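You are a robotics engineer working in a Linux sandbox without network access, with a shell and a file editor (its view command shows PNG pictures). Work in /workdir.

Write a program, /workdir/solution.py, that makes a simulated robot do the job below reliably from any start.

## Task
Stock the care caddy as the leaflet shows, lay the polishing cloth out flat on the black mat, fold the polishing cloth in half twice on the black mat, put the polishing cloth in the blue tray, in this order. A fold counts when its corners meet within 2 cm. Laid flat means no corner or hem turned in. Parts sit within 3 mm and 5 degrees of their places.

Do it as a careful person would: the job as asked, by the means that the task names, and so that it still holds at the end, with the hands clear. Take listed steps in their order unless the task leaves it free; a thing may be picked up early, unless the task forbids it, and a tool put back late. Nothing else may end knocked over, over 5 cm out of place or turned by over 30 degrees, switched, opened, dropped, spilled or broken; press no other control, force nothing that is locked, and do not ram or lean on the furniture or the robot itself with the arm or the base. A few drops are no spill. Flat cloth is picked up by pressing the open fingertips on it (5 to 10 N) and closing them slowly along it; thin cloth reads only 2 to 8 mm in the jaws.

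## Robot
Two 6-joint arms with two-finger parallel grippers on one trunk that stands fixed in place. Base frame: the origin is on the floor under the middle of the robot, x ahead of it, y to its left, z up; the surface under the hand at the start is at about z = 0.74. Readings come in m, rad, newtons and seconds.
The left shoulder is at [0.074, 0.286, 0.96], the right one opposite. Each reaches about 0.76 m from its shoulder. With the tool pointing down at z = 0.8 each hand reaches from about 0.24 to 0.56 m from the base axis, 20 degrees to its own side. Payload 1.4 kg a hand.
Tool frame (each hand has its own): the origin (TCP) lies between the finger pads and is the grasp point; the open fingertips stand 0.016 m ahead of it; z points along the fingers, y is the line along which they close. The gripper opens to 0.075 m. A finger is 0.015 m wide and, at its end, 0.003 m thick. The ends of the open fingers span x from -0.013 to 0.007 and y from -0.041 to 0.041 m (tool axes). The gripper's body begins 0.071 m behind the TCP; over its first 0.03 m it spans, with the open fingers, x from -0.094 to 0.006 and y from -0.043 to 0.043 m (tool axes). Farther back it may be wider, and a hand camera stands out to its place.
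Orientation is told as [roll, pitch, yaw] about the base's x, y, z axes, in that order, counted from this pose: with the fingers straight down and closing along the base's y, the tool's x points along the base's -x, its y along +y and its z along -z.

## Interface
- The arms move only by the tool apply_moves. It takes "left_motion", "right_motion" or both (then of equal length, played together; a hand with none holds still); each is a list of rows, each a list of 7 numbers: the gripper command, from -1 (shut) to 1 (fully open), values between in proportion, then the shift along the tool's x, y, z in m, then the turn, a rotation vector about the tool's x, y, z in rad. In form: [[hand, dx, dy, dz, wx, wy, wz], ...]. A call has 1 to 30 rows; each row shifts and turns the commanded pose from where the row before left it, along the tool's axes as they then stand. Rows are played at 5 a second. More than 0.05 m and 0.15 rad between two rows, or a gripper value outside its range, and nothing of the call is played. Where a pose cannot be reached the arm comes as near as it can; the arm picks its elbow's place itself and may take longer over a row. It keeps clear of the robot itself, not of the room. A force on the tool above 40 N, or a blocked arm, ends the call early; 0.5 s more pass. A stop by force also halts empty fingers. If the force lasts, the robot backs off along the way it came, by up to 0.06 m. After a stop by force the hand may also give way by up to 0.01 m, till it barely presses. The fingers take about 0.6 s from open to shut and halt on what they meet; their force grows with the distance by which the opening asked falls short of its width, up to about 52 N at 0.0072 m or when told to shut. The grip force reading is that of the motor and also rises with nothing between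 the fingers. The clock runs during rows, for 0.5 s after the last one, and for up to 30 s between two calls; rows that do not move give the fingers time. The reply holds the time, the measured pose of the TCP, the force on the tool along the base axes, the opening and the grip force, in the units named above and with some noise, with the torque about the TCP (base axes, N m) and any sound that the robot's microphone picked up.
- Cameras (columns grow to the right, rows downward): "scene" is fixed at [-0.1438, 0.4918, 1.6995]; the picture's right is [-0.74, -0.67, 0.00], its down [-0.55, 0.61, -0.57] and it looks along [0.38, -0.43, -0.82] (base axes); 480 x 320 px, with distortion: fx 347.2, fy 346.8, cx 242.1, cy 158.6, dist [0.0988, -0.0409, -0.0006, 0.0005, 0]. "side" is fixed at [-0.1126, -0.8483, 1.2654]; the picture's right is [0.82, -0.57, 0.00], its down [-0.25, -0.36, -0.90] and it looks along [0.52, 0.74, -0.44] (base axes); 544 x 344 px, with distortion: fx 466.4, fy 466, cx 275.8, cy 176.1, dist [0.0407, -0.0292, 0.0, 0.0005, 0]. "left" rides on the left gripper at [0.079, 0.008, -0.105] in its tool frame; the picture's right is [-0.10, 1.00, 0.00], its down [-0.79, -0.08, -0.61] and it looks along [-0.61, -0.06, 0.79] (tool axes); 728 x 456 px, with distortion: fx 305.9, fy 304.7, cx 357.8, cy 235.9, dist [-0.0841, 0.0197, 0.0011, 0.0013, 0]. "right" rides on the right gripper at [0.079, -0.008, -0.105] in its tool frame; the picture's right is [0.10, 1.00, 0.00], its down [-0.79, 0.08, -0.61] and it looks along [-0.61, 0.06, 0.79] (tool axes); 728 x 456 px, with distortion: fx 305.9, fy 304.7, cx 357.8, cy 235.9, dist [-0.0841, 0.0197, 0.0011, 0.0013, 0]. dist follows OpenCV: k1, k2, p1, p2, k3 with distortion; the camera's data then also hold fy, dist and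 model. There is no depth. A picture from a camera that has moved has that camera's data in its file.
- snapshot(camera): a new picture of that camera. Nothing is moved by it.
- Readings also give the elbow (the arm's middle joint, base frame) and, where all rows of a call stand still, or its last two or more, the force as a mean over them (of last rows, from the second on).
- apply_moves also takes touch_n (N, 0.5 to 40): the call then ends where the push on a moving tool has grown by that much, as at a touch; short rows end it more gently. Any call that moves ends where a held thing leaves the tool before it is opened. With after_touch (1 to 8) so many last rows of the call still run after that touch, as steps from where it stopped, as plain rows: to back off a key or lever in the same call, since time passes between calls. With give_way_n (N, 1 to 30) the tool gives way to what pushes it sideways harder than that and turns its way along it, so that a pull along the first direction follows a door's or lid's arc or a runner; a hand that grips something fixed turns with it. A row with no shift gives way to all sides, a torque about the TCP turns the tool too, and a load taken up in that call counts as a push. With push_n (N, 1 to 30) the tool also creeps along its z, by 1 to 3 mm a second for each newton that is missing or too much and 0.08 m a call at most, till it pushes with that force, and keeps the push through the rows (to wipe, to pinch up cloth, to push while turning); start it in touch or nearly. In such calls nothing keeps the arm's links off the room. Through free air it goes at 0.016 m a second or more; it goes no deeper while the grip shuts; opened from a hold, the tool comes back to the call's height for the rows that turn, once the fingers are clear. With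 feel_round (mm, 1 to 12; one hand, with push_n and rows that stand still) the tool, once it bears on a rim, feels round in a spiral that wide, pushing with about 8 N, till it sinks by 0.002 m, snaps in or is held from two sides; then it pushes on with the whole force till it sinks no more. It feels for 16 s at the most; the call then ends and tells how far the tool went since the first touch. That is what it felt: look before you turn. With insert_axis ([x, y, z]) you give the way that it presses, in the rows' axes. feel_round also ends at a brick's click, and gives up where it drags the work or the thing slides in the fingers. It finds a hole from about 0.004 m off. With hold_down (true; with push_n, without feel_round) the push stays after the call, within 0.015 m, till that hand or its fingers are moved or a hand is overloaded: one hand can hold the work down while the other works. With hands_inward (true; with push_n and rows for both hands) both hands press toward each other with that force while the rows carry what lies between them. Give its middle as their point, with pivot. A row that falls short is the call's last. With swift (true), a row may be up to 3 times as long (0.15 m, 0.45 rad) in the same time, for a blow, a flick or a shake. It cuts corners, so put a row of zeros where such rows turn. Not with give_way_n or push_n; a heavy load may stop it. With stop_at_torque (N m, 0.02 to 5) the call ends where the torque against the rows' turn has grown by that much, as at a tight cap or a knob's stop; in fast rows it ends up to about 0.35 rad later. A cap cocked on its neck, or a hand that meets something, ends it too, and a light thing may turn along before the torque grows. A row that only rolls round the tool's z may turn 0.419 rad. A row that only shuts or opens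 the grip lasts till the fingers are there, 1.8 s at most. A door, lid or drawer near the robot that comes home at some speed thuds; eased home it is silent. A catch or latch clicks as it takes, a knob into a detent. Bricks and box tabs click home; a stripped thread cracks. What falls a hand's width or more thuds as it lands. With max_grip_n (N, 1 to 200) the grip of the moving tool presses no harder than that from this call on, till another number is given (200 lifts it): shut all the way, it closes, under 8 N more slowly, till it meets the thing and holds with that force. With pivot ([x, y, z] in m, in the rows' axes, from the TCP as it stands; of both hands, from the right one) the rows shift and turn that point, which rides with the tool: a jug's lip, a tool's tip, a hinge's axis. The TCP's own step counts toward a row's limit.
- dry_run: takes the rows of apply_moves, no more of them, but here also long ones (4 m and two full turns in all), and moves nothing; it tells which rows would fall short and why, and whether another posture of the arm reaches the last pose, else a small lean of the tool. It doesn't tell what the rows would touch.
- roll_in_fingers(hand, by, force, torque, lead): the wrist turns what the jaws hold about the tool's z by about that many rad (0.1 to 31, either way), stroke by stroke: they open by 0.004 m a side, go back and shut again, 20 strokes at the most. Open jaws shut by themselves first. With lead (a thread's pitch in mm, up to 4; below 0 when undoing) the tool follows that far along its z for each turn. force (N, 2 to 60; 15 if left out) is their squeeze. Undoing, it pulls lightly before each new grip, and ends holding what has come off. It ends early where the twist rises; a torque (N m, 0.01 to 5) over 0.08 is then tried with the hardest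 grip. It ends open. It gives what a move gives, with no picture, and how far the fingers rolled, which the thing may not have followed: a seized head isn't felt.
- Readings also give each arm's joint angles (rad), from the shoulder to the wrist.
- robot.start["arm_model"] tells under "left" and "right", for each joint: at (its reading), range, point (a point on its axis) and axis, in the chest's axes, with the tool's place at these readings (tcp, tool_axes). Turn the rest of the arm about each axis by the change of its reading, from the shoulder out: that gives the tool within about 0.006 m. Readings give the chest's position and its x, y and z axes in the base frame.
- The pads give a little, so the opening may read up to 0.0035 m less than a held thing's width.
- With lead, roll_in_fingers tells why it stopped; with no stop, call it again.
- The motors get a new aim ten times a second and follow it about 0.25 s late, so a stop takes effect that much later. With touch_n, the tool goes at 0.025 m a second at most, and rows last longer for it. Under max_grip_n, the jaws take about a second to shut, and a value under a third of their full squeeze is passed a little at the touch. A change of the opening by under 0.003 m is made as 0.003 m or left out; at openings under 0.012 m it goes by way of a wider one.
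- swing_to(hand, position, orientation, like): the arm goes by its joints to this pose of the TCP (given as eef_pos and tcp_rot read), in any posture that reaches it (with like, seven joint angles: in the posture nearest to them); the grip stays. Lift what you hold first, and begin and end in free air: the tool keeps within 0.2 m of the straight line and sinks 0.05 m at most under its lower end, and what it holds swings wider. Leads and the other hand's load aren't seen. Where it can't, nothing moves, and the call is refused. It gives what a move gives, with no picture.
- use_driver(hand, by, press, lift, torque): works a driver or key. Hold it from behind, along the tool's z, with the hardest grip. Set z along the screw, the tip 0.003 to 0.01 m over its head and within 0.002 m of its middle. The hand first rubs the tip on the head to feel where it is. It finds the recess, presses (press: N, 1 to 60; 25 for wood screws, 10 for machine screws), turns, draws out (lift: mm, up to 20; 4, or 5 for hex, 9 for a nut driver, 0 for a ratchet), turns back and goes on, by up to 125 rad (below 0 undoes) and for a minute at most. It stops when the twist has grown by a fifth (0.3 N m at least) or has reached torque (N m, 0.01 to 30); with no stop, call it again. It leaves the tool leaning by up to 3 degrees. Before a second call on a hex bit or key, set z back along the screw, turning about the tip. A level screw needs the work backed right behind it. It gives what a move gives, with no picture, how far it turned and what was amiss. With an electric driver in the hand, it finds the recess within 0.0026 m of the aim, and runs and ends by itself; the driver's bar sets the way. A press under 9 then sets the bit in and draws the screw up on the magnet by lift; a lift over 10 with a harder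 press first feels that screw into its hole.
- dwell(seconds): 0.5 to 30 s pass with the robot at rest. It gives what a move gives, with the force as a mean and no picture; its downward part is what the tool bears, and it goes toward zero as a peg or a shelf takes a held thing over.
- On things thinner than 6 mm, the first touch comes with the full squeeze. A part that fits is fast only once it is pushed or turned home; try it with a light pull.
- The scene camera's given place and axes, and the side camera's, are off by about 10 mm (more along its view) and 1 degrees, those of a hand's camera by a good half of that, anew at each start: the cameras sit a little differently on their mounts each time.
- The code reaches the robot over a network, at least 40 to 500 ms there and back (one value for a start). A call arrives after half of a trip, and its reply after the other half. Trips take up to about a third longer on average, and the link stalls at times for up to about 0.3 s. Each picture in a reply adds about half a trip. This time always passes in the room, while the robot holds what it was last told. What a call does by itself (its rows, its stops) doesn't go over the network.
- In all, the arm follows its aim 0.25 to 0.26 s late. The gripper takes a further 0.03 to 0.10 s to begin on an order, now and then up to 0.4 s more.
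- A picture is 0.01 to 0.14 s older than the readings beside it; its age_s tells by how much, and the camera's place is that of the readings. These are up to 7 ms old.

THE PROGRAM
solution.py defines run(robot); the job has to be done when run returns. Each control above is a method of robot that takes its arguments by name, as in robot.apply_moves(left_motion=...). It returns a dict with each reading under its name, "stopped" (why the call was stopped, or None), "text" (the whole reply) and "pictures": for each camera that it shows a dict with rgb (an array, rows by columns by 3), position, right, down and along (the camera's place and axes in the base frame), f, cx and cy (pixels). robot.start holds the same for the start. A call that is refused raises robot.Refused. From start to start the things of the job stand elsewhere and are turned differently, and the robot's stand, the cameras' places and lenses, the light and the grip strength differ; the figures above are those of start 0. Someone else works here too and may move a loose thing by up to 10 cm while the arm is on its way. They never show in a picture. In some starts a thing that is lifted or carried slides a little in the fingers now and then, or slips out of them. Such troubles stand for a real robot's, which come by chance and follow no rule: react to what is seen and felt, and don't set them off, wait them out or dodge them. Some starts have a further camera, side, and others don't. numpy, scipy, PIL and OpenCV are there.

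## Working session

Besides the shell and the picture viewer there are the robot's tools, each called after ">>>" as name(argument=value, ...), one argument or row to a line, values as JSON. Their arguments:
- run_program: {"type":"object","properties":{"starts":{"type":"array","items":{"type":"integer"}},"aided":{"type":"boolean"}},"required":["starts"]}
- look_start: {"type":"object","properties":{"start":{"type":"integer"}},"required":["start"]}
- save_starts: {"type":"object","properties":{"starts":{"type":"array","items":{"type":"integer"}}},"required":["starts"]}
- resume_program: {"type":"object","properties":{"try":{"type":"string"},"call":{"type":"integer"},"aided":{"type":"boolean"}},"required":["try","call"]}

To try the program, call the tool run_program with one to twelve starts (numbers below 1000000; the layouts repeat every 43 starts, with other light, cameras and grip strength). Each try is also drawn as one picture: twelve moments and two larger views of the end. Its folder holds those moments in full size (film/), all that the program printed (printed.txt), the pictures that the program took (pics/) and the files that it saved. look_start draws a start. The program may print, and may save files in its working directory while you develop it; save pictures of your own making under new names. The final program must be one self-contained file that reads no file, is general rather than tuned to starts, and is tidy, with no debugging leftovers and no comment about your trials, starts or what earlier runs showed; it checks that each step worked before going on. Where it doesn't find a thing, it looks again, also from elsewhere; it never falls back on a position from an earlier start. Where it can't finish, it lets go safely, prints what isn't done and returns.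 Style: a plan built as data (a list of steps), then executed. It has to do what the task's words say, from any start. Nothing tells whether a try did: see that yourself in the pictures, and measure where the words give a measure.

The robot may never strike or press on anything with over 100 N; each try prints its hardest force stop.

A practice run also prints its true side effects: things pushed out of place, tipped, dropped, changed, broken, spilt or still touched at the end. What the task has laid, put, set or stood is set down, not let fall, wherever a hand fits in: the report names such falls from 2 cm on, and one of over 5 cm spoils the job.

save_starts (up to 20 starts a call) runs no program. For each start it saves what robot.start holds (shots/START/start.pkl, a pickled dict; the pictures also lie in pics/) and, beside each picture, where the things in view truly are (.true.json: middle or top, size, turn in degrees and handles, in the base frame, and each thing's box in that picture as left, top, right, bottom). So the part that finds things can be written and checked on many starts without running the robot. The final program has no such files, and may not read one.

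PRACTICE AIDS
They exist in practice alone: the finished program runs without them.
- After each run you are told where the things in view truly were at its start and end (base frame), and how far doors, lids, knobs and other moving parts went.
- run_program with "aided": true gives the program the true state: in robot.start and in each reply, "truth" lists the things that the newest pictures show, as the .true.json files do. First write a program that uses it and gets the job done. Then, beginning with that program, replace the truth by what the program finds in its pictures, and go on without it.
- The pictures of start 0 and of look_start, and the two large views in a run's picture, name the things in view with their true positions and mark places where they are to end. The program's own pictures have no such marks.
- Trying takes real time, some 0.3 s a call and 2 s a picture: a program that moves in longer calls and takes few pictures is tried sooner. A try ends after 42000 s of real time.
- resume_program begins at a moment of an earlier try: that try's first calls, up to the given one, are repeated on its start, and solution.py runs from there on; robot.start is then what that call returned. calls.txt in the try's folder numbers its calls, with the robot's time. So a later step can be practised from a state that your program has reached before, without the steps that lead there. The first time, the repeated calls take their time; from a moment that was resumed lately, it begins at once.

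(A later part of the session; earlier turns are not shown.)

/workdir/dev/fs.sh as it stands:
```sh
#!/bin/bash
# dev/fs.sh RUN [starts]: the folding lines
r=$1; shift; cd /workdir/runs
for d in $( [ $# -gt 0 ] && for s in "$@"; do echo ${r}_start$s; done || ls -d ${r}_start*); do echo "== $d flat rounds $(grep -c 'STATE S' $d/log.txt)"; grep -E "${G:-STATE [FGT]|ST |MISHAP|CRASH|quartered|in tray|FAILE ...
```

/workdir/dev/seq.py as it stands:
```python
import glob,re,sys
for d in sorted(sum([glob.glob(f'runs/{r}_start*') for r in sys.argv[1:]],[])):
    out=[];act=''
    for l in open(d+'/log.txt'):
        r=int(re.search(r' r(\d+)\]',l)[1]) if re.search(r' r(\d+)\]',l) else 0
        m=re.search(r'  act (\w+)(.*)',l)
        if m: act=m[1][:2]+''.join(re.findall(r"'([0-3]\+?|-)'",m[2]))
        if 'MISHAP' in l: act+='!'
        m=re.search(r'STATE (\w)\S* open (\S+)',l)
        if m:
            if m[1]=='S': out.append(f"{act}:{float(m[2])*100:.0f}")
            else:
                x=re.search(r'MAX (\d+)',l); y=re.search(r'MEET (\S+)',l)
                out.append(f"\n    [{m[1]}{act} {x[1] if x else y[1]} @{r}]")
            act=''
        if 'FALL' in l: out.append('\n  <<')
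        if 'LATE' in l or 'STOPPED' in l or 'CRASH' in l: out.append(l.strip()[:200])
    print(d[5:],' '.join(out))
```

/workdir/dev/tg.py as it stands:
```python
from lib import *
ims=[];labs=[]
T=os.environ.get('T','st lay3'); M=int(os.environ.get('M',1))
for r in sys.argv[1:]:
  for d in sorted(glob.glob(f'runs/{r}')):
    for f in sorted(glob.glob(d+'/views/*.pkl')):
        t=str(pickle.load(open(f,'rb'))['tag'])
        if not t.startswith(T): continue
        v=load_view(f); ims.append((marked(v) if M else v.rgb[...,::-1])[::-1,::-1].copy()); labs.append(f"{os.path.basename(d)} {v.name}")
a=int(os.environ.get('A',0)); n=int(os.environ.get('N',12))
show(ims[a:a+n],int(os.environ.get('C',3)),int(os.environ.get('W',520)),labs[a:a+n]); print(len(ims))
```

```bash
cd /workdir; python3 dev/seq.py 181; G="STATE [FGT]|PAGE|VERDICT|MISHAP|CRASH|ERROR|STOPPED|note" N=210 dev/fs.sh 181 | cut -c1-230
```

```text
181_start1 :21 dr3:37 ha-1:52 ha-2:91 ta:98 tu:98 sc:98 tu:98 sc:98 ta!:98 ha03:93 ta:100 
    [F {10:9,32:6} @2806] 
    [G 13 @2985] 
    [T 11 @3157] 
  << dr2+:28 ha2+-:23 [401 t556.3 r3736] LATE
181_start18 :26 dr-:39 ha31:80 ha03:96 
    [F {10:8,32:16} @1524] 
    [G 51 @1742] 
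    [T 31 @1888] 
  << dr0+:62 ha20:68 ha02:54 ha03:76 ha23:92 ta:95 tu:95 ta:96 
    [F {21:21,30:48} @3525] 
    [G 57 @3706] 
    [T 60 @3930] 
  << [391 t568.1 r3930] LATE
181_start22 :20 dr1:30 ha1-:31 ha13:34 dr-:37 ha--:64 ha32:94 tu:96 tu:97 
    [F {21:28,30:21} @3352] 
    [G {10:30,30:21,31:27} @3613] 
  << [264 t506.4 r3613] LATE
181_start23 :26 dr-:23 ha-3:33 ha0-:79 ha12:95 tu:98 tu:98 sc:96 ta:98 tu!:98 sc:97 ta:98 ha12:95 tu:98 tu:98 sc:97 ta:98 tu!:98 sc:97 ta:97 [483 t639.0 r3593] LATE
181_start3 :21 dr-:37 ha13:44 ha-0:55 ha-1:93 ta:99 tu:99 
    [F {21:2,30:30} @2605] 
    [G 23 @2839] 
    [T 15 @3028] 
  << dr2+:45 ha02:54 [264 t492.2 r3704] LATE
181_start45 :20 dr-:45 ha13:47 ha--:59 ha-3:84 ha12:91 ta:98 
    [F {10:13,32:19} @2956] 
    [G 17 @3141] 
    [T 24 @3373] 
  << dr0+:50 [253 t484.8 r3623] LATE
181_start50 :21 dr1:48 ha23:77 ha30:86 sc:97 tu:97 
    [F {10:29,32:2} @1914] 
    [G! {10:29,32:2} @1971] 
    [G 12 @2164] 
    [T 22 @2370] 
  << dr2+:42 ha3+0:47 ha3+0:49 ha-0:77 [297 t557.3 r3708] LATE
181_start53 :24 dr2:33 ha-3:47 ha03:67 ha-3:67 ha10:95 
    [F {21:6,30:5} @2156] 
    [G 45 @2338] 
    [T 51 @2481] 
  << dr2+:42 ha2+0:88 sc:92 ta:97 
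    [F {21:3,30:3} @3544] 
    [G 48 @3703] 
    [T 48 @3852] 
  << [341 t528.8 r3852] LATE
181_start54 :24 dr1:39 ha12:81 ha03:94 tu:94 ta:98 tu:98 
    [F {10:11,32:24} @1942] 
    [G 27 @2092] 
    [T 42 @2252] 
  << dr0+:49 ha--:74 ha-2:81 sc:81 sc:97 tu:97 tu:97 
    [F {21:15,30:10} @3596] 
    [G 10 @3759] 
    [T 10 @3919] 
  << [383 t587.8 r3920] LATE
181_start56 :23 dr1:44 ha1-:76 ha30:94 ta:99 
    [F {10:11,32:7} @1789] 
    [G {20:3,30:2,32:2} @1985] 
  << dr0+:36 ha02:33 ha01:78 ha32:92 tu:92 ta:93 ta:94 ha01:92 [337 t498.3 r3550] LATE
181_start60 :20 dr1:36 ha-2:81 sc:88 sc:95 tu:95 tu:95 ta:98 ta:100 
    [F {10:25,32:9} @1901] 
    [G 49 @2056] 
    [T 53 @2245] 
  << dr2+:46 ha3+1+:51 ha-0:70 ha21:96 tu:96 ta:100 
    [F {10:2,32:11} @3622] 
    [G 23 @3773] 
    [T 20 @3997] 
  << [427 t610.1 r3998] LATE
181_start9 :19 dr-:35 ha-1:41 ha01:80 ha1-:80 ha30:94 ta:98 tu:98 
    [F {10:10,32:7} @2737] 
    [G 19 @2947] 
    [T 17 @3109] 
  << dr1+:42 dr-:41 [273 t509.0 r3606] LATE
== 181_start1 flat rounds 14
[247] MISHAP the cloth is not where it was seen 
[323] F12 open 0.51 a0420 fill 0.969 dent 1 yaw 0 box [148,293] mat 1 MEET {10:9,32:6} z [8,1,1,6] xy [[71,-136],[66,-141],[64,147],[61,145]]
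[323] VERDICT F12 ruffle [8,9] miss [5,2,1,3] 1
[332] PAGE shut top [[3,-2,0],[4,-4,3]] bottom [[0,0,0],[0,-1,0]] tips [106,-24,8]
[336] PAGE placed top [[-2,32,32],[-11,17,25]] bottom [[0,3,1],[-2,1,2]] tips [99,34,21]
[342] PAGE done top [[-2,-6,12],[-4,-9,2]] bottom [[-1,-9,0],[-3,-11,-4]]
[342] G13 open 0.26 a0218 fill 0.977 dent 1 yaw -3 box [151,148] mat 1 at [[2,0,4],[-1,-3,1],[2,2,13],[-3,0,8]] MAX 13 xy 6
[342] VERDICT G13 ruffle [15,13] miss [2,6,5,3] 1
[359] T14 open 0.26 a0215 fill 0.979 dent 2 yaw -5 box [150,147] mat 0 at [[1,0,4],[-1,1,1],[2,2,12],[-3,-2,8]] MAX 11 xy 6 tray [93,96] mid [18,22] top 0.763
[359] VERDICT T14 ruffle [8,0] miss [2,2,4,3] 1
== 181_start18 flat rounds 12
[77] note apply_moves stopped in row 5 (left hand): the held thing left the tool
[100] note apply_moves stopped in row 4 (left hand): the held thing left the tool
[110] F4 open 0.5 a0405 fill 0.942 dent 5 yaw 0 box [146,295] mat 1 MEET {10:8,32:16} z [7,1,1,5] xy [[62,-141],[60,-136],[38,150],[52,143]]
[110] VERDICT F4 ruffle [36,4] miss [8,2,11,2] 0
[119] PAGE shut top [[18,-19,20],[12,-14,12]] bottom [[-1,-1,0],[-1,-1,0]] tips [134,-34,8]
[123] PAGE placed top [[-37,28,33],[-44,20,24]] bottom [[5,6,0],[4,6,-1]] tips [108,25,18]
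[129] PAGE done top [[-50,-21,9],[-64,-33,3]] bottom [[-6,-28,0],[-7,-28,-1]]
[129] G5 open 0.27 a0214 fill 0.953 dent 3 yaw -4 box [148,152] mat 1 at [[26,-1,6],[25,4,1],[-25,1,10],[-25,-3,8]] MAX 51 xy 51
[129] VERDICT G5 ruffle [49,6] miss [2,2,7,4] 1
[146] T6 open 0.28 a0214 fill 0.965 dent 2 yaw 6 box [146,152] mat 0 at [[15,-6,5],[14,0,1],[-13,5,9],[-16,1,7]] MAX 31 xy 31 tray [86,85] mid [13,8] top 0.777
[146] VERDICT T6 ruffle [28,20] miss [2,1,1,2] 0
[250] note apply_moves {} {'left hand out of reach, approached as far as the arm can': 'row 1 (row 1: the arm would meet the other arm; short by 0.012 m and 0.0 rad)', 'right hand out of reach, approached as fa
[251] note apply_moves stopped in row 1 (left hand): the arm was blocked (arm near the other arm)
[255] note apply_moves {} {'left hand out of reach, approached as far as the arm can': 'row 1 (row 1: the arm would meet the other arm; short by 0.008 m and 0.0 rad)'}
[354] F15 open 0.54 a0437 fill 0.919 dent 11 yaw -1 box [155,307] mat 1 MEET {21:21,30:48} z [4,1,1,1] xy [[18,156],[52,-128],[53,-149],[62,137]]
[354] VERDICT F15 ruffle [31,7] miss [1,6,11,3] 0
[364] PAGE shut top [[14,-5,1],[23,-10,15]] bottom [[-2,-1,0],[-1,-1,0]] tips [128,-21,8]
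[368] PAGE placed top [[-34,3,17],[-15,38,27]] bottom [[8,4,0],[6,4,0]] tips [95,30,17]
[374] PAGE done top [[-28,-29,15],[-26,-15,11]] bottom [[7,-26,0],[6,-26,0]]
[374] G16 open 0.27 a0217 fill 0.903 dent 5 yaw -1 box [160,150] mat 1 at [[-37,-3,15],[16,9,1],[18,-12,1],[4,6,16]] MAX 57 xy 56
[374] VERDICT G16 ruffle [62,26] miss [-2,4,5,6] 0
[391] T17 open 0.28 a0215 fill 0.871 dent 4 yaw 11 box [157,157] mat 0 at [[-38,-6,12],[13,10,1],[21,-11,1],[3,8,14]] MAX 60 xy 59 tray [89,88] mid [14,5] top 0.785
[391] VERDICT T17 ruffle [58,9] miss [-2,1,3,3] 0
== 181_start22 flat rounds 9
[245] F9 open 0.53 a0422 fill 0.967 dent 4 yaw -1 box [148,295] mat 1 MEET {21:28,30:21} z [19,20,1,10] xy [[32,-142],[49,129],[62,145],[52,-142]]
[245] VERDICT F9 ruffle [18,6] miss [2,4,6,5] 1
[254] PAGE shut top [[32,-13,0],[26,-18,6]] bottom [[-5,-5,0],[-5,-3,0]] tips [110,-21,10]
[258] PAGE placed top [[72,148,4],[3,11,-16]] bottom [[-5,-5,0],[-4,-3,1]] tips [94,26,20]
[264] PAGE done top [[72,148,4],[1,11,-16]] bottom [[-5,-5,0],[-4,-4,0]]
[264] G10 open 0.35 a0278 fill 0.672 dent 68 yaw -11 box [201,205] mat 0 MEET {10:30,30:21,31:27} z [19,4,5,10] xy [[24,-74],[34,-50],[123,66],[43,-75]]
[264] VERDICT G10 ruffle [66,47] miss [107,-25,0,4] 0
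== 181_start23 flat rounds 20
[32] note apply_moves stopped in row 5 (left hand): the held thing left the tool
[220] MISHAP the hands cannot get at the cloth there 
[427] MISHAP the hands cannot get at the cloth there 
== 181_start3 flat rounds 9
[187] F7 open 0.52 a0427 fill 0.986 dent 1 yaw -0 box [148,293] mat 1 MEET {21:2,30:30} z [1,1,3,27] xy [[51,148],[62,-137],[62,-139],[43,135]]
[187] VERDICT F7 ruffle [14,5] miss [2,2,7,4] 1
[196] PAGE shut top [[4,-4,0],[9,6,-10]] bottom [[0,0,0],[-1,0,0]] tips [109,-23,7]
[200] PAGE placed top [[-10,30,31],[-10,11,5]] bottom [[-1,0,0],[-1,1,0]] tips [99,32,21]
[206] PAGE done top [[-11,12,22],[-12,-6,-23]] bottom [[0,0,0],[0,1,0]]
[206] G8 open 0.27 a0211 fill 0.974 dent 1 yaw -1 box [151,143] mat 1 at [[-1,4,23],[6,0,1],[6,-1,3],[-10,-2,4]] MAX 23 xy 16
[206] VERDICT G8 ruffle [9,10] miss [2,0,5,3] 1
[223] T9 open 0.26 a0211 fill 0.955 dent 3 yaw 3 box [150,148] mat 0 at [[-1,3,16],[1,2,1],[2,-1,2],[-2,-2,3]] MAX 15 xy 5 tray [80,91] mid [4,16] top 0.76
[223] VERDICT T9 ruffle [6,0] miss [2,1,5,2] 1
== 181_start45 flat rounds 8
[74] note apply_moves stopped in row 3 (left hand): the held thing left the tool
[130] note apply_moves {} {'right hand out of reach, approached as far as the arm can': 'row 2 (row 2: the arm would meet the other arm; short by 0.01 m and 0.0 rad)'}
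[131] note apply_moves stopped in row 4 (right hand): the force on the tool passed its limit at 40 N (the readings are from after the stop)
[132] note apply_moves {} {'right hand out of reach, approached as far as the arm can': 'row 1 (row 1: the arm would meet the other arm; short by 0.005 m and 0.0 rad)'}
[135] note apply_moves {} {'right hand out of reach, approached as far as the arm can': 'row 1 (row 1: the arm would meet the other arm; short by 0.017 m and 0.017 rad)'}
[199] F7 open 0.51 a0409 fill 0.954 dent 2 yaw 1 box [142,301] mat 1 MEET {10:13,32:19} z [5,1,1,1] xy [[69,-151],[66,-139],[57,148],[72,136]]
[199] VERDICT F7 ruffle [9,8] miss [11,1,15,0] 1
[208] PAGE shut top [[4,-4,0],[7,-5,0]] bottom [[0,-1,0],[0,0,0]] tips [111,-17,7]
[212] PAGE placed top [[-5,8,22],[2,21,35]] bottom [[0,-1,0],[0,0,-1]] tips [99,20,22]
[218] PAGE done top [[-4,-5,13],[2,2,14]] bottom [[1,-1,0],[0,-2,-3]]
[218] G8 open 0.26 a0210 fill 0.922 dent 6 yaw 1 box [156,146] mat 1 at [[2,-6,2],[0,7,1],[-5,-2,15],[4,3,14]] MAX 17 xy 13
[218] VERDICT G8 ruffle [37,10] miss [5,9,3,8] 0
[235] T9 open 0.27 a0221 fill 0.952 dent 2 yaw -15 box [148,156] mat 0 at [[-5,-13,3],[4,3,1],[-3,6,17],[4,5,14]] MAX 24 xy 20 tray [93,91] mid [11,12] top 0.764
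[235] VERDICT T9 ruffle [17,16] miss [6,7,4,3] 1
== 181_start50 flat rounds 10
[153] F6 open 0.52 a0420 fill 0.967 dent 3 yaw -1 box [148,293] mat 1 MEET {10:29,32:2} z [1,27,3,1] xy [[67,-146],[56,-137],[70,132],[72,132]]
[153] VERDICT F6 ruffle [12,13] miss [5,2,6,2] 1
[159] MISHAP the finger pushed the cloth along 
[162] PAGE done top [[0,274,0],[0,274,0]] bottom [[0,0,0],[0,0,0]]
[162] G7 open 0.52 a0417 fill 0.966 dent 3 yaw -1 box [148,291] mat 1 MEET {10:29,32:2} z [1,27,3,1] xy [[67,-146],[56,-137],[70,132],[72,132]]
[162] VERDICT G7 ruffle [12,13] miss [5,3,7,4] 0
[171] PAGE shut top [[6,-4,4],[5,-3,3]] bottom [[0,0,0],[0,0,0]] tips [106,-26,9]
[175] PAGE placed top [[-1,39,31],[0,22,26]] bottom [[0,4,0],[4,0,-5]] tips [95,35,20]
[181] PAGE done top [[5,-2,9],[0,-9,9]] bottom [[-2,-6,0],[7,-16,-19]]
[181] G8 open 0.26 a0219 fill 0.967 dent 2 yaw -4 box [155,147] mat 1 at [[2,-2,1],[-2,-3,8],[-4,0,12],[4,6,10]] MAX 12 xy 10
[181] VERDICT G8 ruffle [36,14] miss [4,4,8,4] 1
[202] T9 open 0.25 a0207 fill 0.945 dent 2 yaw 3 box [151,145] mat 0 at [[-1,-5,1],[-2,-6,10],[-3,-3,15],[7,14,9]] MAX 22 xy 22 tray [77,82] mid [-2,5] top 0.765
[202] VERDICT T9 ruffle [16,15] miss [-1,7,1,1] 1
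== 181_start53 flat rounds 10
[98] note apply_moves {} {'right hand out of reach, approached as far as the arm can': 'row 1 (row 1: the arm would meet the other arm; short by 0.013 m and 0.035 rad)'}
[151] F6 open 0.52 a0417 fill 0.983 dent 2 yaw -1 box [145,292] mat 1 MEET {21:6,30:5} z [3,7,1,4] xy [[78,141],[78,-139],[76,-137],[75,145]]
[151] VERDICT F6 ruffle [6,6] miss [3,2,4,3] 1
[160] PAGE shut top [[4,-6,6],[8,-10,4]] bottom [[0,0,0],[0,0,0]] tips [130,-28,8]
[164] PAGE placed top [[-31,30,17],[-27,34,15]] bottom [[-1,-3,0],[-1,-4,-1]] tips [94,29,17]
[170] PAGE done top [[-47,-39,8],[-31,-15,4]] bottom [[-1,-35,0],[-1,-36,0]]
[170] G7 open 0.28 a0221 fill 0.930 dent 1 yaw -7 box [148,160] mat 1 at [[-25,-6,11],[20,-6,7],[18,-3,1],[-12,14,8]] MAX 45 xy 45
[170] VERDICT G7 ruffle [44,22] miss [2,2,-1,5] 0
[187] T8 open 0.27 a0209 fill 0.938 dent 6 yaw 15 box [143,156] mat 0 at [[-25,-14,10],[23,2,6],[20,3,1],[-20,8,7]] MAX 51 xy 51 tray [92,82] mid [12,0] top 0.775
[187] VERDICT T8 ruffle [44,0] miss [3,1,-5,4] 1
[305] F13 open 0.52 a0425 fill 0.984 dent 2 yaw -1 box [147,293] mat 1 MEET {21:3,30:3} z [2,6,5,1] xy [[81,141],[77,-143],[78,-140],[79,144]]
[305] VERDICT F13 ruffle [7,4] miss [3,1,6,2] 1
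[314] PAGE shut top [[8,-10,5],[6,-8,5]] bottom [[-1,-1,0],[0,-1,1]] tips [123,-28,8]
[318] PAGE placed top [[-29,45,18],[-24,26,19]] bottom [[1,1,0],[1,0,0]] tips [93,26,19]
[324] PAGE done top [[-27,3,28],[-26,-19,16]] bottom [[1,-28,-1],[0,-29,0]]
[324] G14 open 0.27 a0217 fill 0.980 dent 3 yaw -5 box [148,150] mat 1 at [[-12,1,18],[13,-12,6],[15,-8,4],[-15,20,29]] MAX 48 xy 43
[324] VERDICT G14 ruffle [43,29] miss [3,2,2,2] 0
[341] T15 open 0.27 a0215 fill 0.949 dent 2 yaw 12 box [149,152] mat 0 at [[-9,2,13],[13,-12,6],[13,-8,4],[-18,17,28]] MAX 48 xy 42 tray [82,79] mid [6,3] top 0.774
[341] VERDICT T15 ruffle [43,28] miss [3,-1,-3,5] 0
== 181_start54 flat rounds 14
[30] note apply_moves stopped in row 4 (left hand): the held thing left the tool
[147] F7 open 0.52 a0419 fill 0.950 dent 2 yaw 0 box [151,292] mat 1 MEET {10:11,32:24} z [1,1,7,9] xy [[58,-136],[64,-146],[67,139],[43,145]]
[147] VERDICT F7 ruffle [7,4] miss [1,4,3,5] 1
[156] PAGE shut top [[11,-7,1],[10,-5,-2]] bottom [[-1,0,0],[0,0,0]] tips [108,-14,8]
[160] PAGE placed top [[6,11,9],[8,20,17]] bottom [[-1,-2,0],[0,-1,0]] tips [90,24,23]
[166] PAGE done top [[9,10,-5],[12,14,-2]] bottom [[0,-1,3],[0,-2,0]]
[166] G8 open 0.28 a0224 fill 0.934 dent 4 yaw -0 box [157,153] mat 1 at [[-8,-2,1],[-2,-11,4],[16,9,2],[-5,6,7]] MAX 27 xy 27
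[166] VERDICT G8 ruffle [21,5] miss [4,15,8,4] 0
[183] T9 open 0.28 a0219 fill 0.883 dent 16 yaw -2 box [161,154] mat 0 at [[-11,-7,1],[-7,-17,1],[21,14,1],[-3,9,6]] MAX 42 xy 42 tray [94,91] mid [13,15] top 0.77
[183] VERDICT T9 ruffle [16,0] miss [3,12,-3,-2] 0
[347] F17 open 0.52 a0413 fill 0.965 dent 2 yaw 0 box [147,292] mat 1 MEET {21:15,30:10} z [19,3,1,10] xy [[58,-133],[52,130],[61,142],[62,-135]]
[347] VERDICT F17 ruffle [6,5] miss [2,7,6,4] 1
[356] PAGE shut top [[3,-2,0],[3,-3,0]] bottom [[0,0,0],[0,0,1]] tips [108,-17,7]
[360] PAGE placed top [[-2,27,34],[-1,8,29]] bottom [[0,-1,0],[0,0,-1]] tips [95,24,24]
[366] PAGE done top [[1,1,18],[4,-13,14]] bottom [[0,-4,0],[3,-6,-5]]
[366] G18 open 0.26 a0201 fill 0.941 dent 2 yaw -2 box [153,139] mat 1 at [[-1,1,14],[-2,-2,17],[4,1,19],[0,1,10]] MAX 10 xy 6
[366] VERDICT G18 ruffle [13,9] miss [4,4,5,4] 0
[383] T19 open 0.26 a0207 fill 0.954 dent 1 yaw 1 box [153,142] mat 0 at [[-3,-3,14],[1,1,17],[3,3,18],[-2,-1,10]] MAX 10 xy 8 tray [104,82] mid [23,10] top 0.77
[383] VERDICT T19 ruffle [0,6] miss [2,0,-3,5] 1
== 181_start56 flat rounds 13
[139] F5 open 0.53 a0421 fill 0.974 dent 2 yaw -1 box [146,295] mat 1 MEET {10:11,32:7} z [12,1,1,8] xy [[69,141],[69,143],[70,-143],[69,-143]]
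[139] VERDICT F5 ruffle [4,6] miss [2,1,2,4] 1
[149] PAGE shut top [[12,-7,0],[9,-5,-4]] bottom [[-1,-1,0],[-1,-1,0]] tips [101,-26,6]
[153] PAGE placed top [[33,208,0],[-4,9,6]] bottom [[-1,-2,0],[-1,-2,0]] tips [100,26,22]
[159] PAGE done top [[33,206,0],[-1,-3,-8]] bottom [[-2,-4,0],[-1,-4,-5]]
[159] G6 open 0.35 a0270 fill 0.722 dent 49 yaw -2 box [157,238] mat 1 MEET {20:3,30:2,32:2} z [4,1,1,3] xy [[70,-92],[103,115],[69,-94],[69,-94]]
[159] VERDICT G6 ruffle [68,4] miss [37,10,-12,-17] 0
== 181_start60 flat rounds 15
[204] F9 open 0.52 a0423 fill 0.929 dent 10 yaw -0 box [152,300] mat 1 MEET {10:25,32:9} z [4,3,3,2] xy [[33,-149],[55,-136],[51,148],[52,139]]
[204] VERDICT F9 ruffle [20,16] miss [7,13,3,-2] 0
[214] PAGE shut top [[5,-5,2],[6,-7,6]] bottom [[0,0,1],[-1,0,1]] tips [104,-26,5]
[218] PAGE placed top [[22,26,23],[18,33,34]] bottom [[-2,0,-1],[-4,3,0]] tips [108,33,21]
[224] PAGE done top [[28,11,-1],[26,3,0]] bottom [[-3,-5,-2],[-4,0,-2]]
[224] G10 open 0.28 a0222 fill 0.896 dent 14 yaw -3 box [165,150] mat 1 at [[-27,-8,2],[-4,0,1],[13,-4,3],[17,13,1]] MAX 49 xy 49
[224] VERDICT G10 ruffle [25,19] miss [17,8,3,5] 0
[241] T11 open 0.28 a0217 fill 0.884 dent 9 yaw 11 box [166,148] mat 0 at [[-23,-17,2],[-3,-4,1],[12,0,3],[13,22,1]] MAX 53 xy 53 tray [102,91] mid [18,10] top 0.767
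[241] VERDICT T11 ruffle [21,0] miss [13,9,-1,1] 0
[390] F18 open 0.5 a0426 fill 0.974 dent 1 yaw -1 box [150,292] mat 1 MEET {10:2,32:11} z [6,5,5,5] xy [[56,141],[57,143],[55,-141],[44,-137]]
[390] VERDICT F18 ruffle [8,9] miss [5,2,1,4] 1
[400] PAGE shut top [[5,-5,1],[5,-5,1]] bottom [[0,-1,0],[0,0,0]] tips [107,-26,5]
[404] PAGE placed top [[2,48,24],[5,21,26]] bottom [[-1,3,-2],[-1,4,0]] tips [100,31,21]
[410] PAGE done top [[9,-16,10],[5,-25,12]] bottom [[-4,-22,-2],[-5,-20,-1]]
[410] G19 open 0.27 a0219 fill 0.933 dent 2 yaw -5 box [162,145] mat 1 at [[3,-3,18],[9,4,15],[0,-3,3],[-11,3,4]] MAX 23 xy 20
[410] VERDICT G19 ruffle [17,12] miss [7,7,6,3] 0
[427] T20 open 0.27 a0219 fill 0.952 dent 1 yaw 5 box [157,146] mat 0 at [[4,-2,17],[6,4,15],[1,-2,1],[-10,1,3]] MAX 20 xy 16 tray [100,95] mid [21,22] top 0.763
[427] VERDICT T20 ruffle [9,0] miss [7,0,2,2] 1
== 181_start9 flat rounds 10
[200] F8 open 0.52 a0427 fill 0.974 dent 1 yaw -1 box [149,293] mat 1 MEET {10:10,32:7} z [10,1,1,3] xy [[76,140],[71,143],[72,-142],[67,-147]]
[200] VERDICT F8 ruffle [9,7] miss [5,5,0,6] 1
[209] PAGE shut top [[9,-7,0],[8,-7,3]] bottom [[0,0,0],[-1,0,1]] tips [107,-28,8]
[213] PAGE placed top [[12,32,30],[6,16,24]] bottom [[0,4,0],[1,3,-1]] tips [96,20,21]
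[219] PAGE done top [[10,-26,13],[7,-32,-7]] bottom [[-1,-17,0],[0,-16,-2]]
[219] G9 open 0.27 a0230 fill 0.944 dent 6 yaw -4 box [158,154] mat 1 at [[6,-8,3],[4,-5,14],[-3,8,1],[-7,4,1]] MAX 19 xy 18
[219] VERDICT G9 ruffle [12,11] miss [11,4,4,4] 0
[236] T10 open 0.27 a0217 fill 0.964 dent 1 yaw 9 box [155,145] mat 0 at [[7,-2,4],[4,0,15],[-4,3,1],[-7,-2,2]] MAX 17 xy 14 tray [88,82] mid [4,-2] top 0.76
[236] VERDICT T10 ruffle [7,0] miss [11,4,-3,2] 1
[247] note apply_moves stopped in row 4 (left hand): the held thing left the tool
```

```bash
cd /workdir; for d in runs/181_*; do echo "== $d"; grep -E "scoop|lean|  end |  before|   in |  shut|wiped" $d/log.txt | grep -v "STATE\|PAGE" | sed -E 's/^\[([0-9]+) t[0-9.]+ r[0-9]+\] */[\1] /' | cut -c1-120 | tr -s ' ' | paste -sd'|' | sed 's/|\[[0-9]*\] /|/g; s/|lean/\nlean/g'; done
```

```text
== runs/181_start1
[323] lean -1 [-4,11,19]|scoop 76 56|end 25 32 ['2', '4']|before -3 [-1,0,2] [-2.4 3.1 4.7]|in [-5,1,5] [-1.6 1.1 1.4] [[-0.3 -0.2 -0.2 0.6 2.1 2.9 2.2 3. ]]|in [-8,1,1] [-1.8 1.9 2.2]|shut [3,0,5] [-1.2 0.2 1.9] w 25|end 0 40 ['1']|wiped [99,0,16] [-3.6 3.9 1.1]|shut [5,-1,9] [-0.7 1.1 1.8] w 35
== runs/181_start18
[110] lean -5 [4,11,19]|scoop 68 50|end 25 33 ['7', '2']|before -3 [1,1,-1] [-1.7 3. 2.6]|in [-19,2,5] [-5.3 5.6 7.2] [[-0.2 -0.2 2.1 3. 2.9 3. 3. 3. ]]|in [2,-1,1] [-4. 2.3 2.8]|shut [27,-5,7] [-0.8 0.1 2.4] w 24|end 0 44 ['-2']|wiped [102,-4,2] [-0.5 1.7 0.4]|shut [6,-1,7] [-1.3 1. 2.6] w 43
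lean -1 [-11,11,19]|scoop 76 50|end 24 36 ['2', '-1']|before -3 [2,-2,0] [-0.1 0.7 1.3]|before -6 [-2,-2,0] [-1. 2.4 4.9]|in [-4,0,6] [-0.8 -0.1 1. ] [[-0.2 2.1 2.9 2. 3. 3. 3. 3. ]]|in [-25,-1,1] [-5.5 6. 8.4]|shut [24,-2,7] [-0.6 -0.1 1.9] w 21|end 0 51 ['-2']|wiped [97,0,10] [-2.2 3.4 2. ]|shut [9,-2,8] [-0.7 1.1 2.6] w 49
== runs/181_start22
[245] lean -19 [-9,11,19]|scoop 84 56|end 24 34 ['4', '-1']|before -3 [2,0,1] [-1.9 0.8 3.9]|in [-12,-1,5] [-1.9 1. 2.8] [[-0.1 -0.1 -0.1 2. 2.1 2.1 2.3 2.5]]|in [-5,0,2] [0.3 1.1 1.3]|shut [5,1,7] [-1.2 0.8 2.3] w 15|end 0 51 ['2']|wiped [92,-4,16] [-0.1 0.1 1. ]
== runs/181_start23

== runs/181_start3
[187] lean -5 [-5,11,19]|scoop 76 56|end 24 34 ['5', '1']|before -3 [0,-2,0] [-1. 0.1 3. ]|in [-11,-2,5] [-2.2 2.5 4.3] [[2.4 1.7 2. 1.5 1.5 1.3 1.1 1.2]]|in [-3,-2,1] [-0.6 1.4 1.7]|shut [4,-2,5] [-0.7 0.3 2.2] w 26|end 0 52 ['1']|wiped [97,0,15] [-0.6 1.2 -0.1]|shut [4,2,7] [-1. 2.6 2.8] w 61
== runs/181_start45
[199] lean -26 [-5,11,19]|scoop 76 56|end 24 39 ['6', '-1']|before -3 [1,-2,0] [-0.8 0.4 2.9]|in [-6,-1,5] [-3.4 0.2 3.1] [[-0. 2.8 3. 3. 3. 3. 3. 3. ]]|in [-5,-1,2] [ 0.1 0.4 -0.2]|shut [4,2,5] [-1. -0. 1.9] w 25|end 0 51 ['-4']|wiped [98,-10,15] [-1.8 3. -0.8]|shut [7,0,7] [-0.6 1. 2.5] w 31
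== runs/181_start50
[153] lean -7 [-5,11,19]|scoop 68 56|end 24 36 ['-1', '5']|before -3 [2,-2,1] [-1.1 1.1 4.3]|in [-4,-1,4] [-2.4 0.4 2.7] [[-0.1 -0.1 -0.1 -0. 0.1 0.5 1.4 2.2]]
lean -7 [-6,11,19]|scoop 76 56|end 24 33 ['1', '6']|before -3 [0,1,1] [-1.7 2.3 5.2]|in [-9,1,3] [-2.7 1.3 2.9] [[-0.1 -0.1 -0. 0.2 1. 1.5 2.3 3. ]]|in [-4,-1,-1] [-0.6 1.7 1. ]|shut [4,0,5] [-1. -0.4 1.7] w 25|end 0 49 ['5']|wiped [94,4,15] [-1. 3.1 -0.3]|shut [6,-1,10] [-0.5 1.3 2.2] w 22
== runs/181_start53
[151] lean 25 [-4,11,19]|scoop 60 50|end 24 28 ['-2', '7']|before -3 [2,-2,1] [-1.3 2.5 3.8]|in [-24,2,4] [-7.1 7.4 10.3] [[-0.1 0.4 2.4 3. 3. 3. 3. 2.9]]|in [25,3,3] [-1.6 0.7 1.6]|shut [31,1,6] [-1.1 0.2 1.6] w 22|end 0 35 ['-7']|wiped [98,-6,18] [-1.4 2.8 2. ]|shut [4,-3,10] [-1.3 1.2 2.4] w 32
lean 25 [-7,11,19]|scoop 60 50|end 24 27 ['-3', '7']|before -3 [1,-2,1] [-2.4 4.6 5.9]|in [-21,2,1] [-6.5 6.5 8. ] [[-0.1 -0.1 -0.1 0.6 2.9 3. 3. 3. ]]|in [17,3,2] [ 0. -0.3 1.5]|shut [25,1,4] [-0.8 0.6 0.7] w 22|end 0 33 ['-6']|wiped [96,-8,19] [-1.3 2.5 0.6]|shut [4,-3,11] [-1.1 1. 1.9] w 28
== runs/181_start54
[147] lean -19 [-12,11,19]|scoop 84 56|end 24 42 ['2', '-2']|before -3 [2,0,-2] [-1.4 1.2 3.6]|in [-1,0,3] [-1.4 1.1 1.7] [[-0.2 -0.1 2.5 3. 3. 2.6 2.3 2.2]]|in [-2,-1,0] [ 0.6 0.4 -1.5]|shut [5,0,5] [-0.6 -0.2 1.4] w 23|end 0 50 ['-5']|wiped [90,-3,19] [-1.2 1. -0.4]|shut [5,-1,10] [-1.3 0.9 3.7] w 33
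lean -17 [-6,11,19]|scoop 76 56|end 24 37 ['4', '-3']|before -3 [1,-2,-2] [-0.7 0. 3.3]|in [-2,-3,4] [-2.2 0.5 1.3] [[3. 2.7 2.9 2.5 1.5 1.4 1.1 1. ]]|in [-6,-3,0] [-1.7 -0.1 0.1]|shut [3,-1,5] [-1.1 0. 2.1] w 25|end 0 53 ['-1']|wiped [95,-5,16] [-1.3 2.7 -0.2]|shut [5,2,7] [-1.5 2.1 3.4] w 87
== runs/181_start56
[139] lean -3 [-4,11,19]|scoop 76 50|end 24 23 ['-2', '4']|before -3 [3,1,1] [-2.6 0.3 1.8]|before -6 [1,0,1] [-2.5 2.8 4.7]|in [-15,1,6] [-3.3 1. 4.2] [[-0.3 -0.3 -0.2 2.6 3. 3. 3. 3. ]]|in [-16,-2,2] [-5.3 2.1 5.8]|shut [2,-1,5] [-1.2 0. 1.4] w 19|end 0 29 ['-4']|wiped [97,-7,16] [-1.7 3. 0.2]
== runs/181_start60
[204] lean 11 [4,11,19]|scoop 68 56|end 25 29 ['-2', '4']|before -3 [2,-2,-3] [-0.7 1.5 1.1]|before -6 [1,-2,-3] [-2.2 2.3 3.7]|in [-4,-2,4] [-2.5 1. 2.9] [[-0.2 -0.2 -0.1 0.9 2.1 2. 2.7 3. ]]|in [2,0,2] [-1. 0.1 1.4]|shut [5,-1,5] [-1. 0.4 2. ] w 24|end 0 18 ['2']|wiped [108,-1,20] [-1.6 2.2 0.8]|shut [6,-2,6] [-0.9 1.1 1.9] w 45
lean 11 [-2,11,19]|scoop 76 56|end 24 28 ['2', '4']|before -3 [-1,-3,-2] [-2.2 0. 1.5]|before -6 [0,-4,-2] [-2. 2.7 4.4]|in [-2,-2,4] [-1. -0.7 0.2] [[-0.2 -0.2 -0.2 -0.1 1.6 2.7 3. 3. ]]|in [-9,0,0] [-1.5 1.3 1.9]|shut [4,-1,4] [-0.8 0.1 1.1] w 24|end 0 31 ['1']|wiped [98,-1,14] [-2.3 4.6 1.5]|shut [3,1,6] [-0.6 2. 1.8] w 54
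== runs/181_start9
[200] lean 22 [-5,11,19]|scoop 92 56|end 24 38 ['3', '5']|before -3 [2,-1,2] [-1.7 3.4 5. ]|in [-9,-2,4] [-2.9 0.7 1.2] [[-0.1 1.2 3. 3. 3. 3. 1.9 1.5]]|in [-18,-5,0] [-2.3 2.4 4.1]|shut [3,-3,4] [-1.2 0. 2.1] w 24|end 0 21 ['-14']|wiped [96,-9,18] [-2. 2.5 1.6]|shut [5,-3,9] [-1.2 1. 2.3] w 30
```

```bash
cd /workdir; T='st shut' N=16 C=4 W=470 ./py dev/tg.py '181_*'; cp view/a.png view/b.png; T='st under' N=18 C=5 W=380 ./py dev/tg.py '181_*'
```

```text
15
16
```

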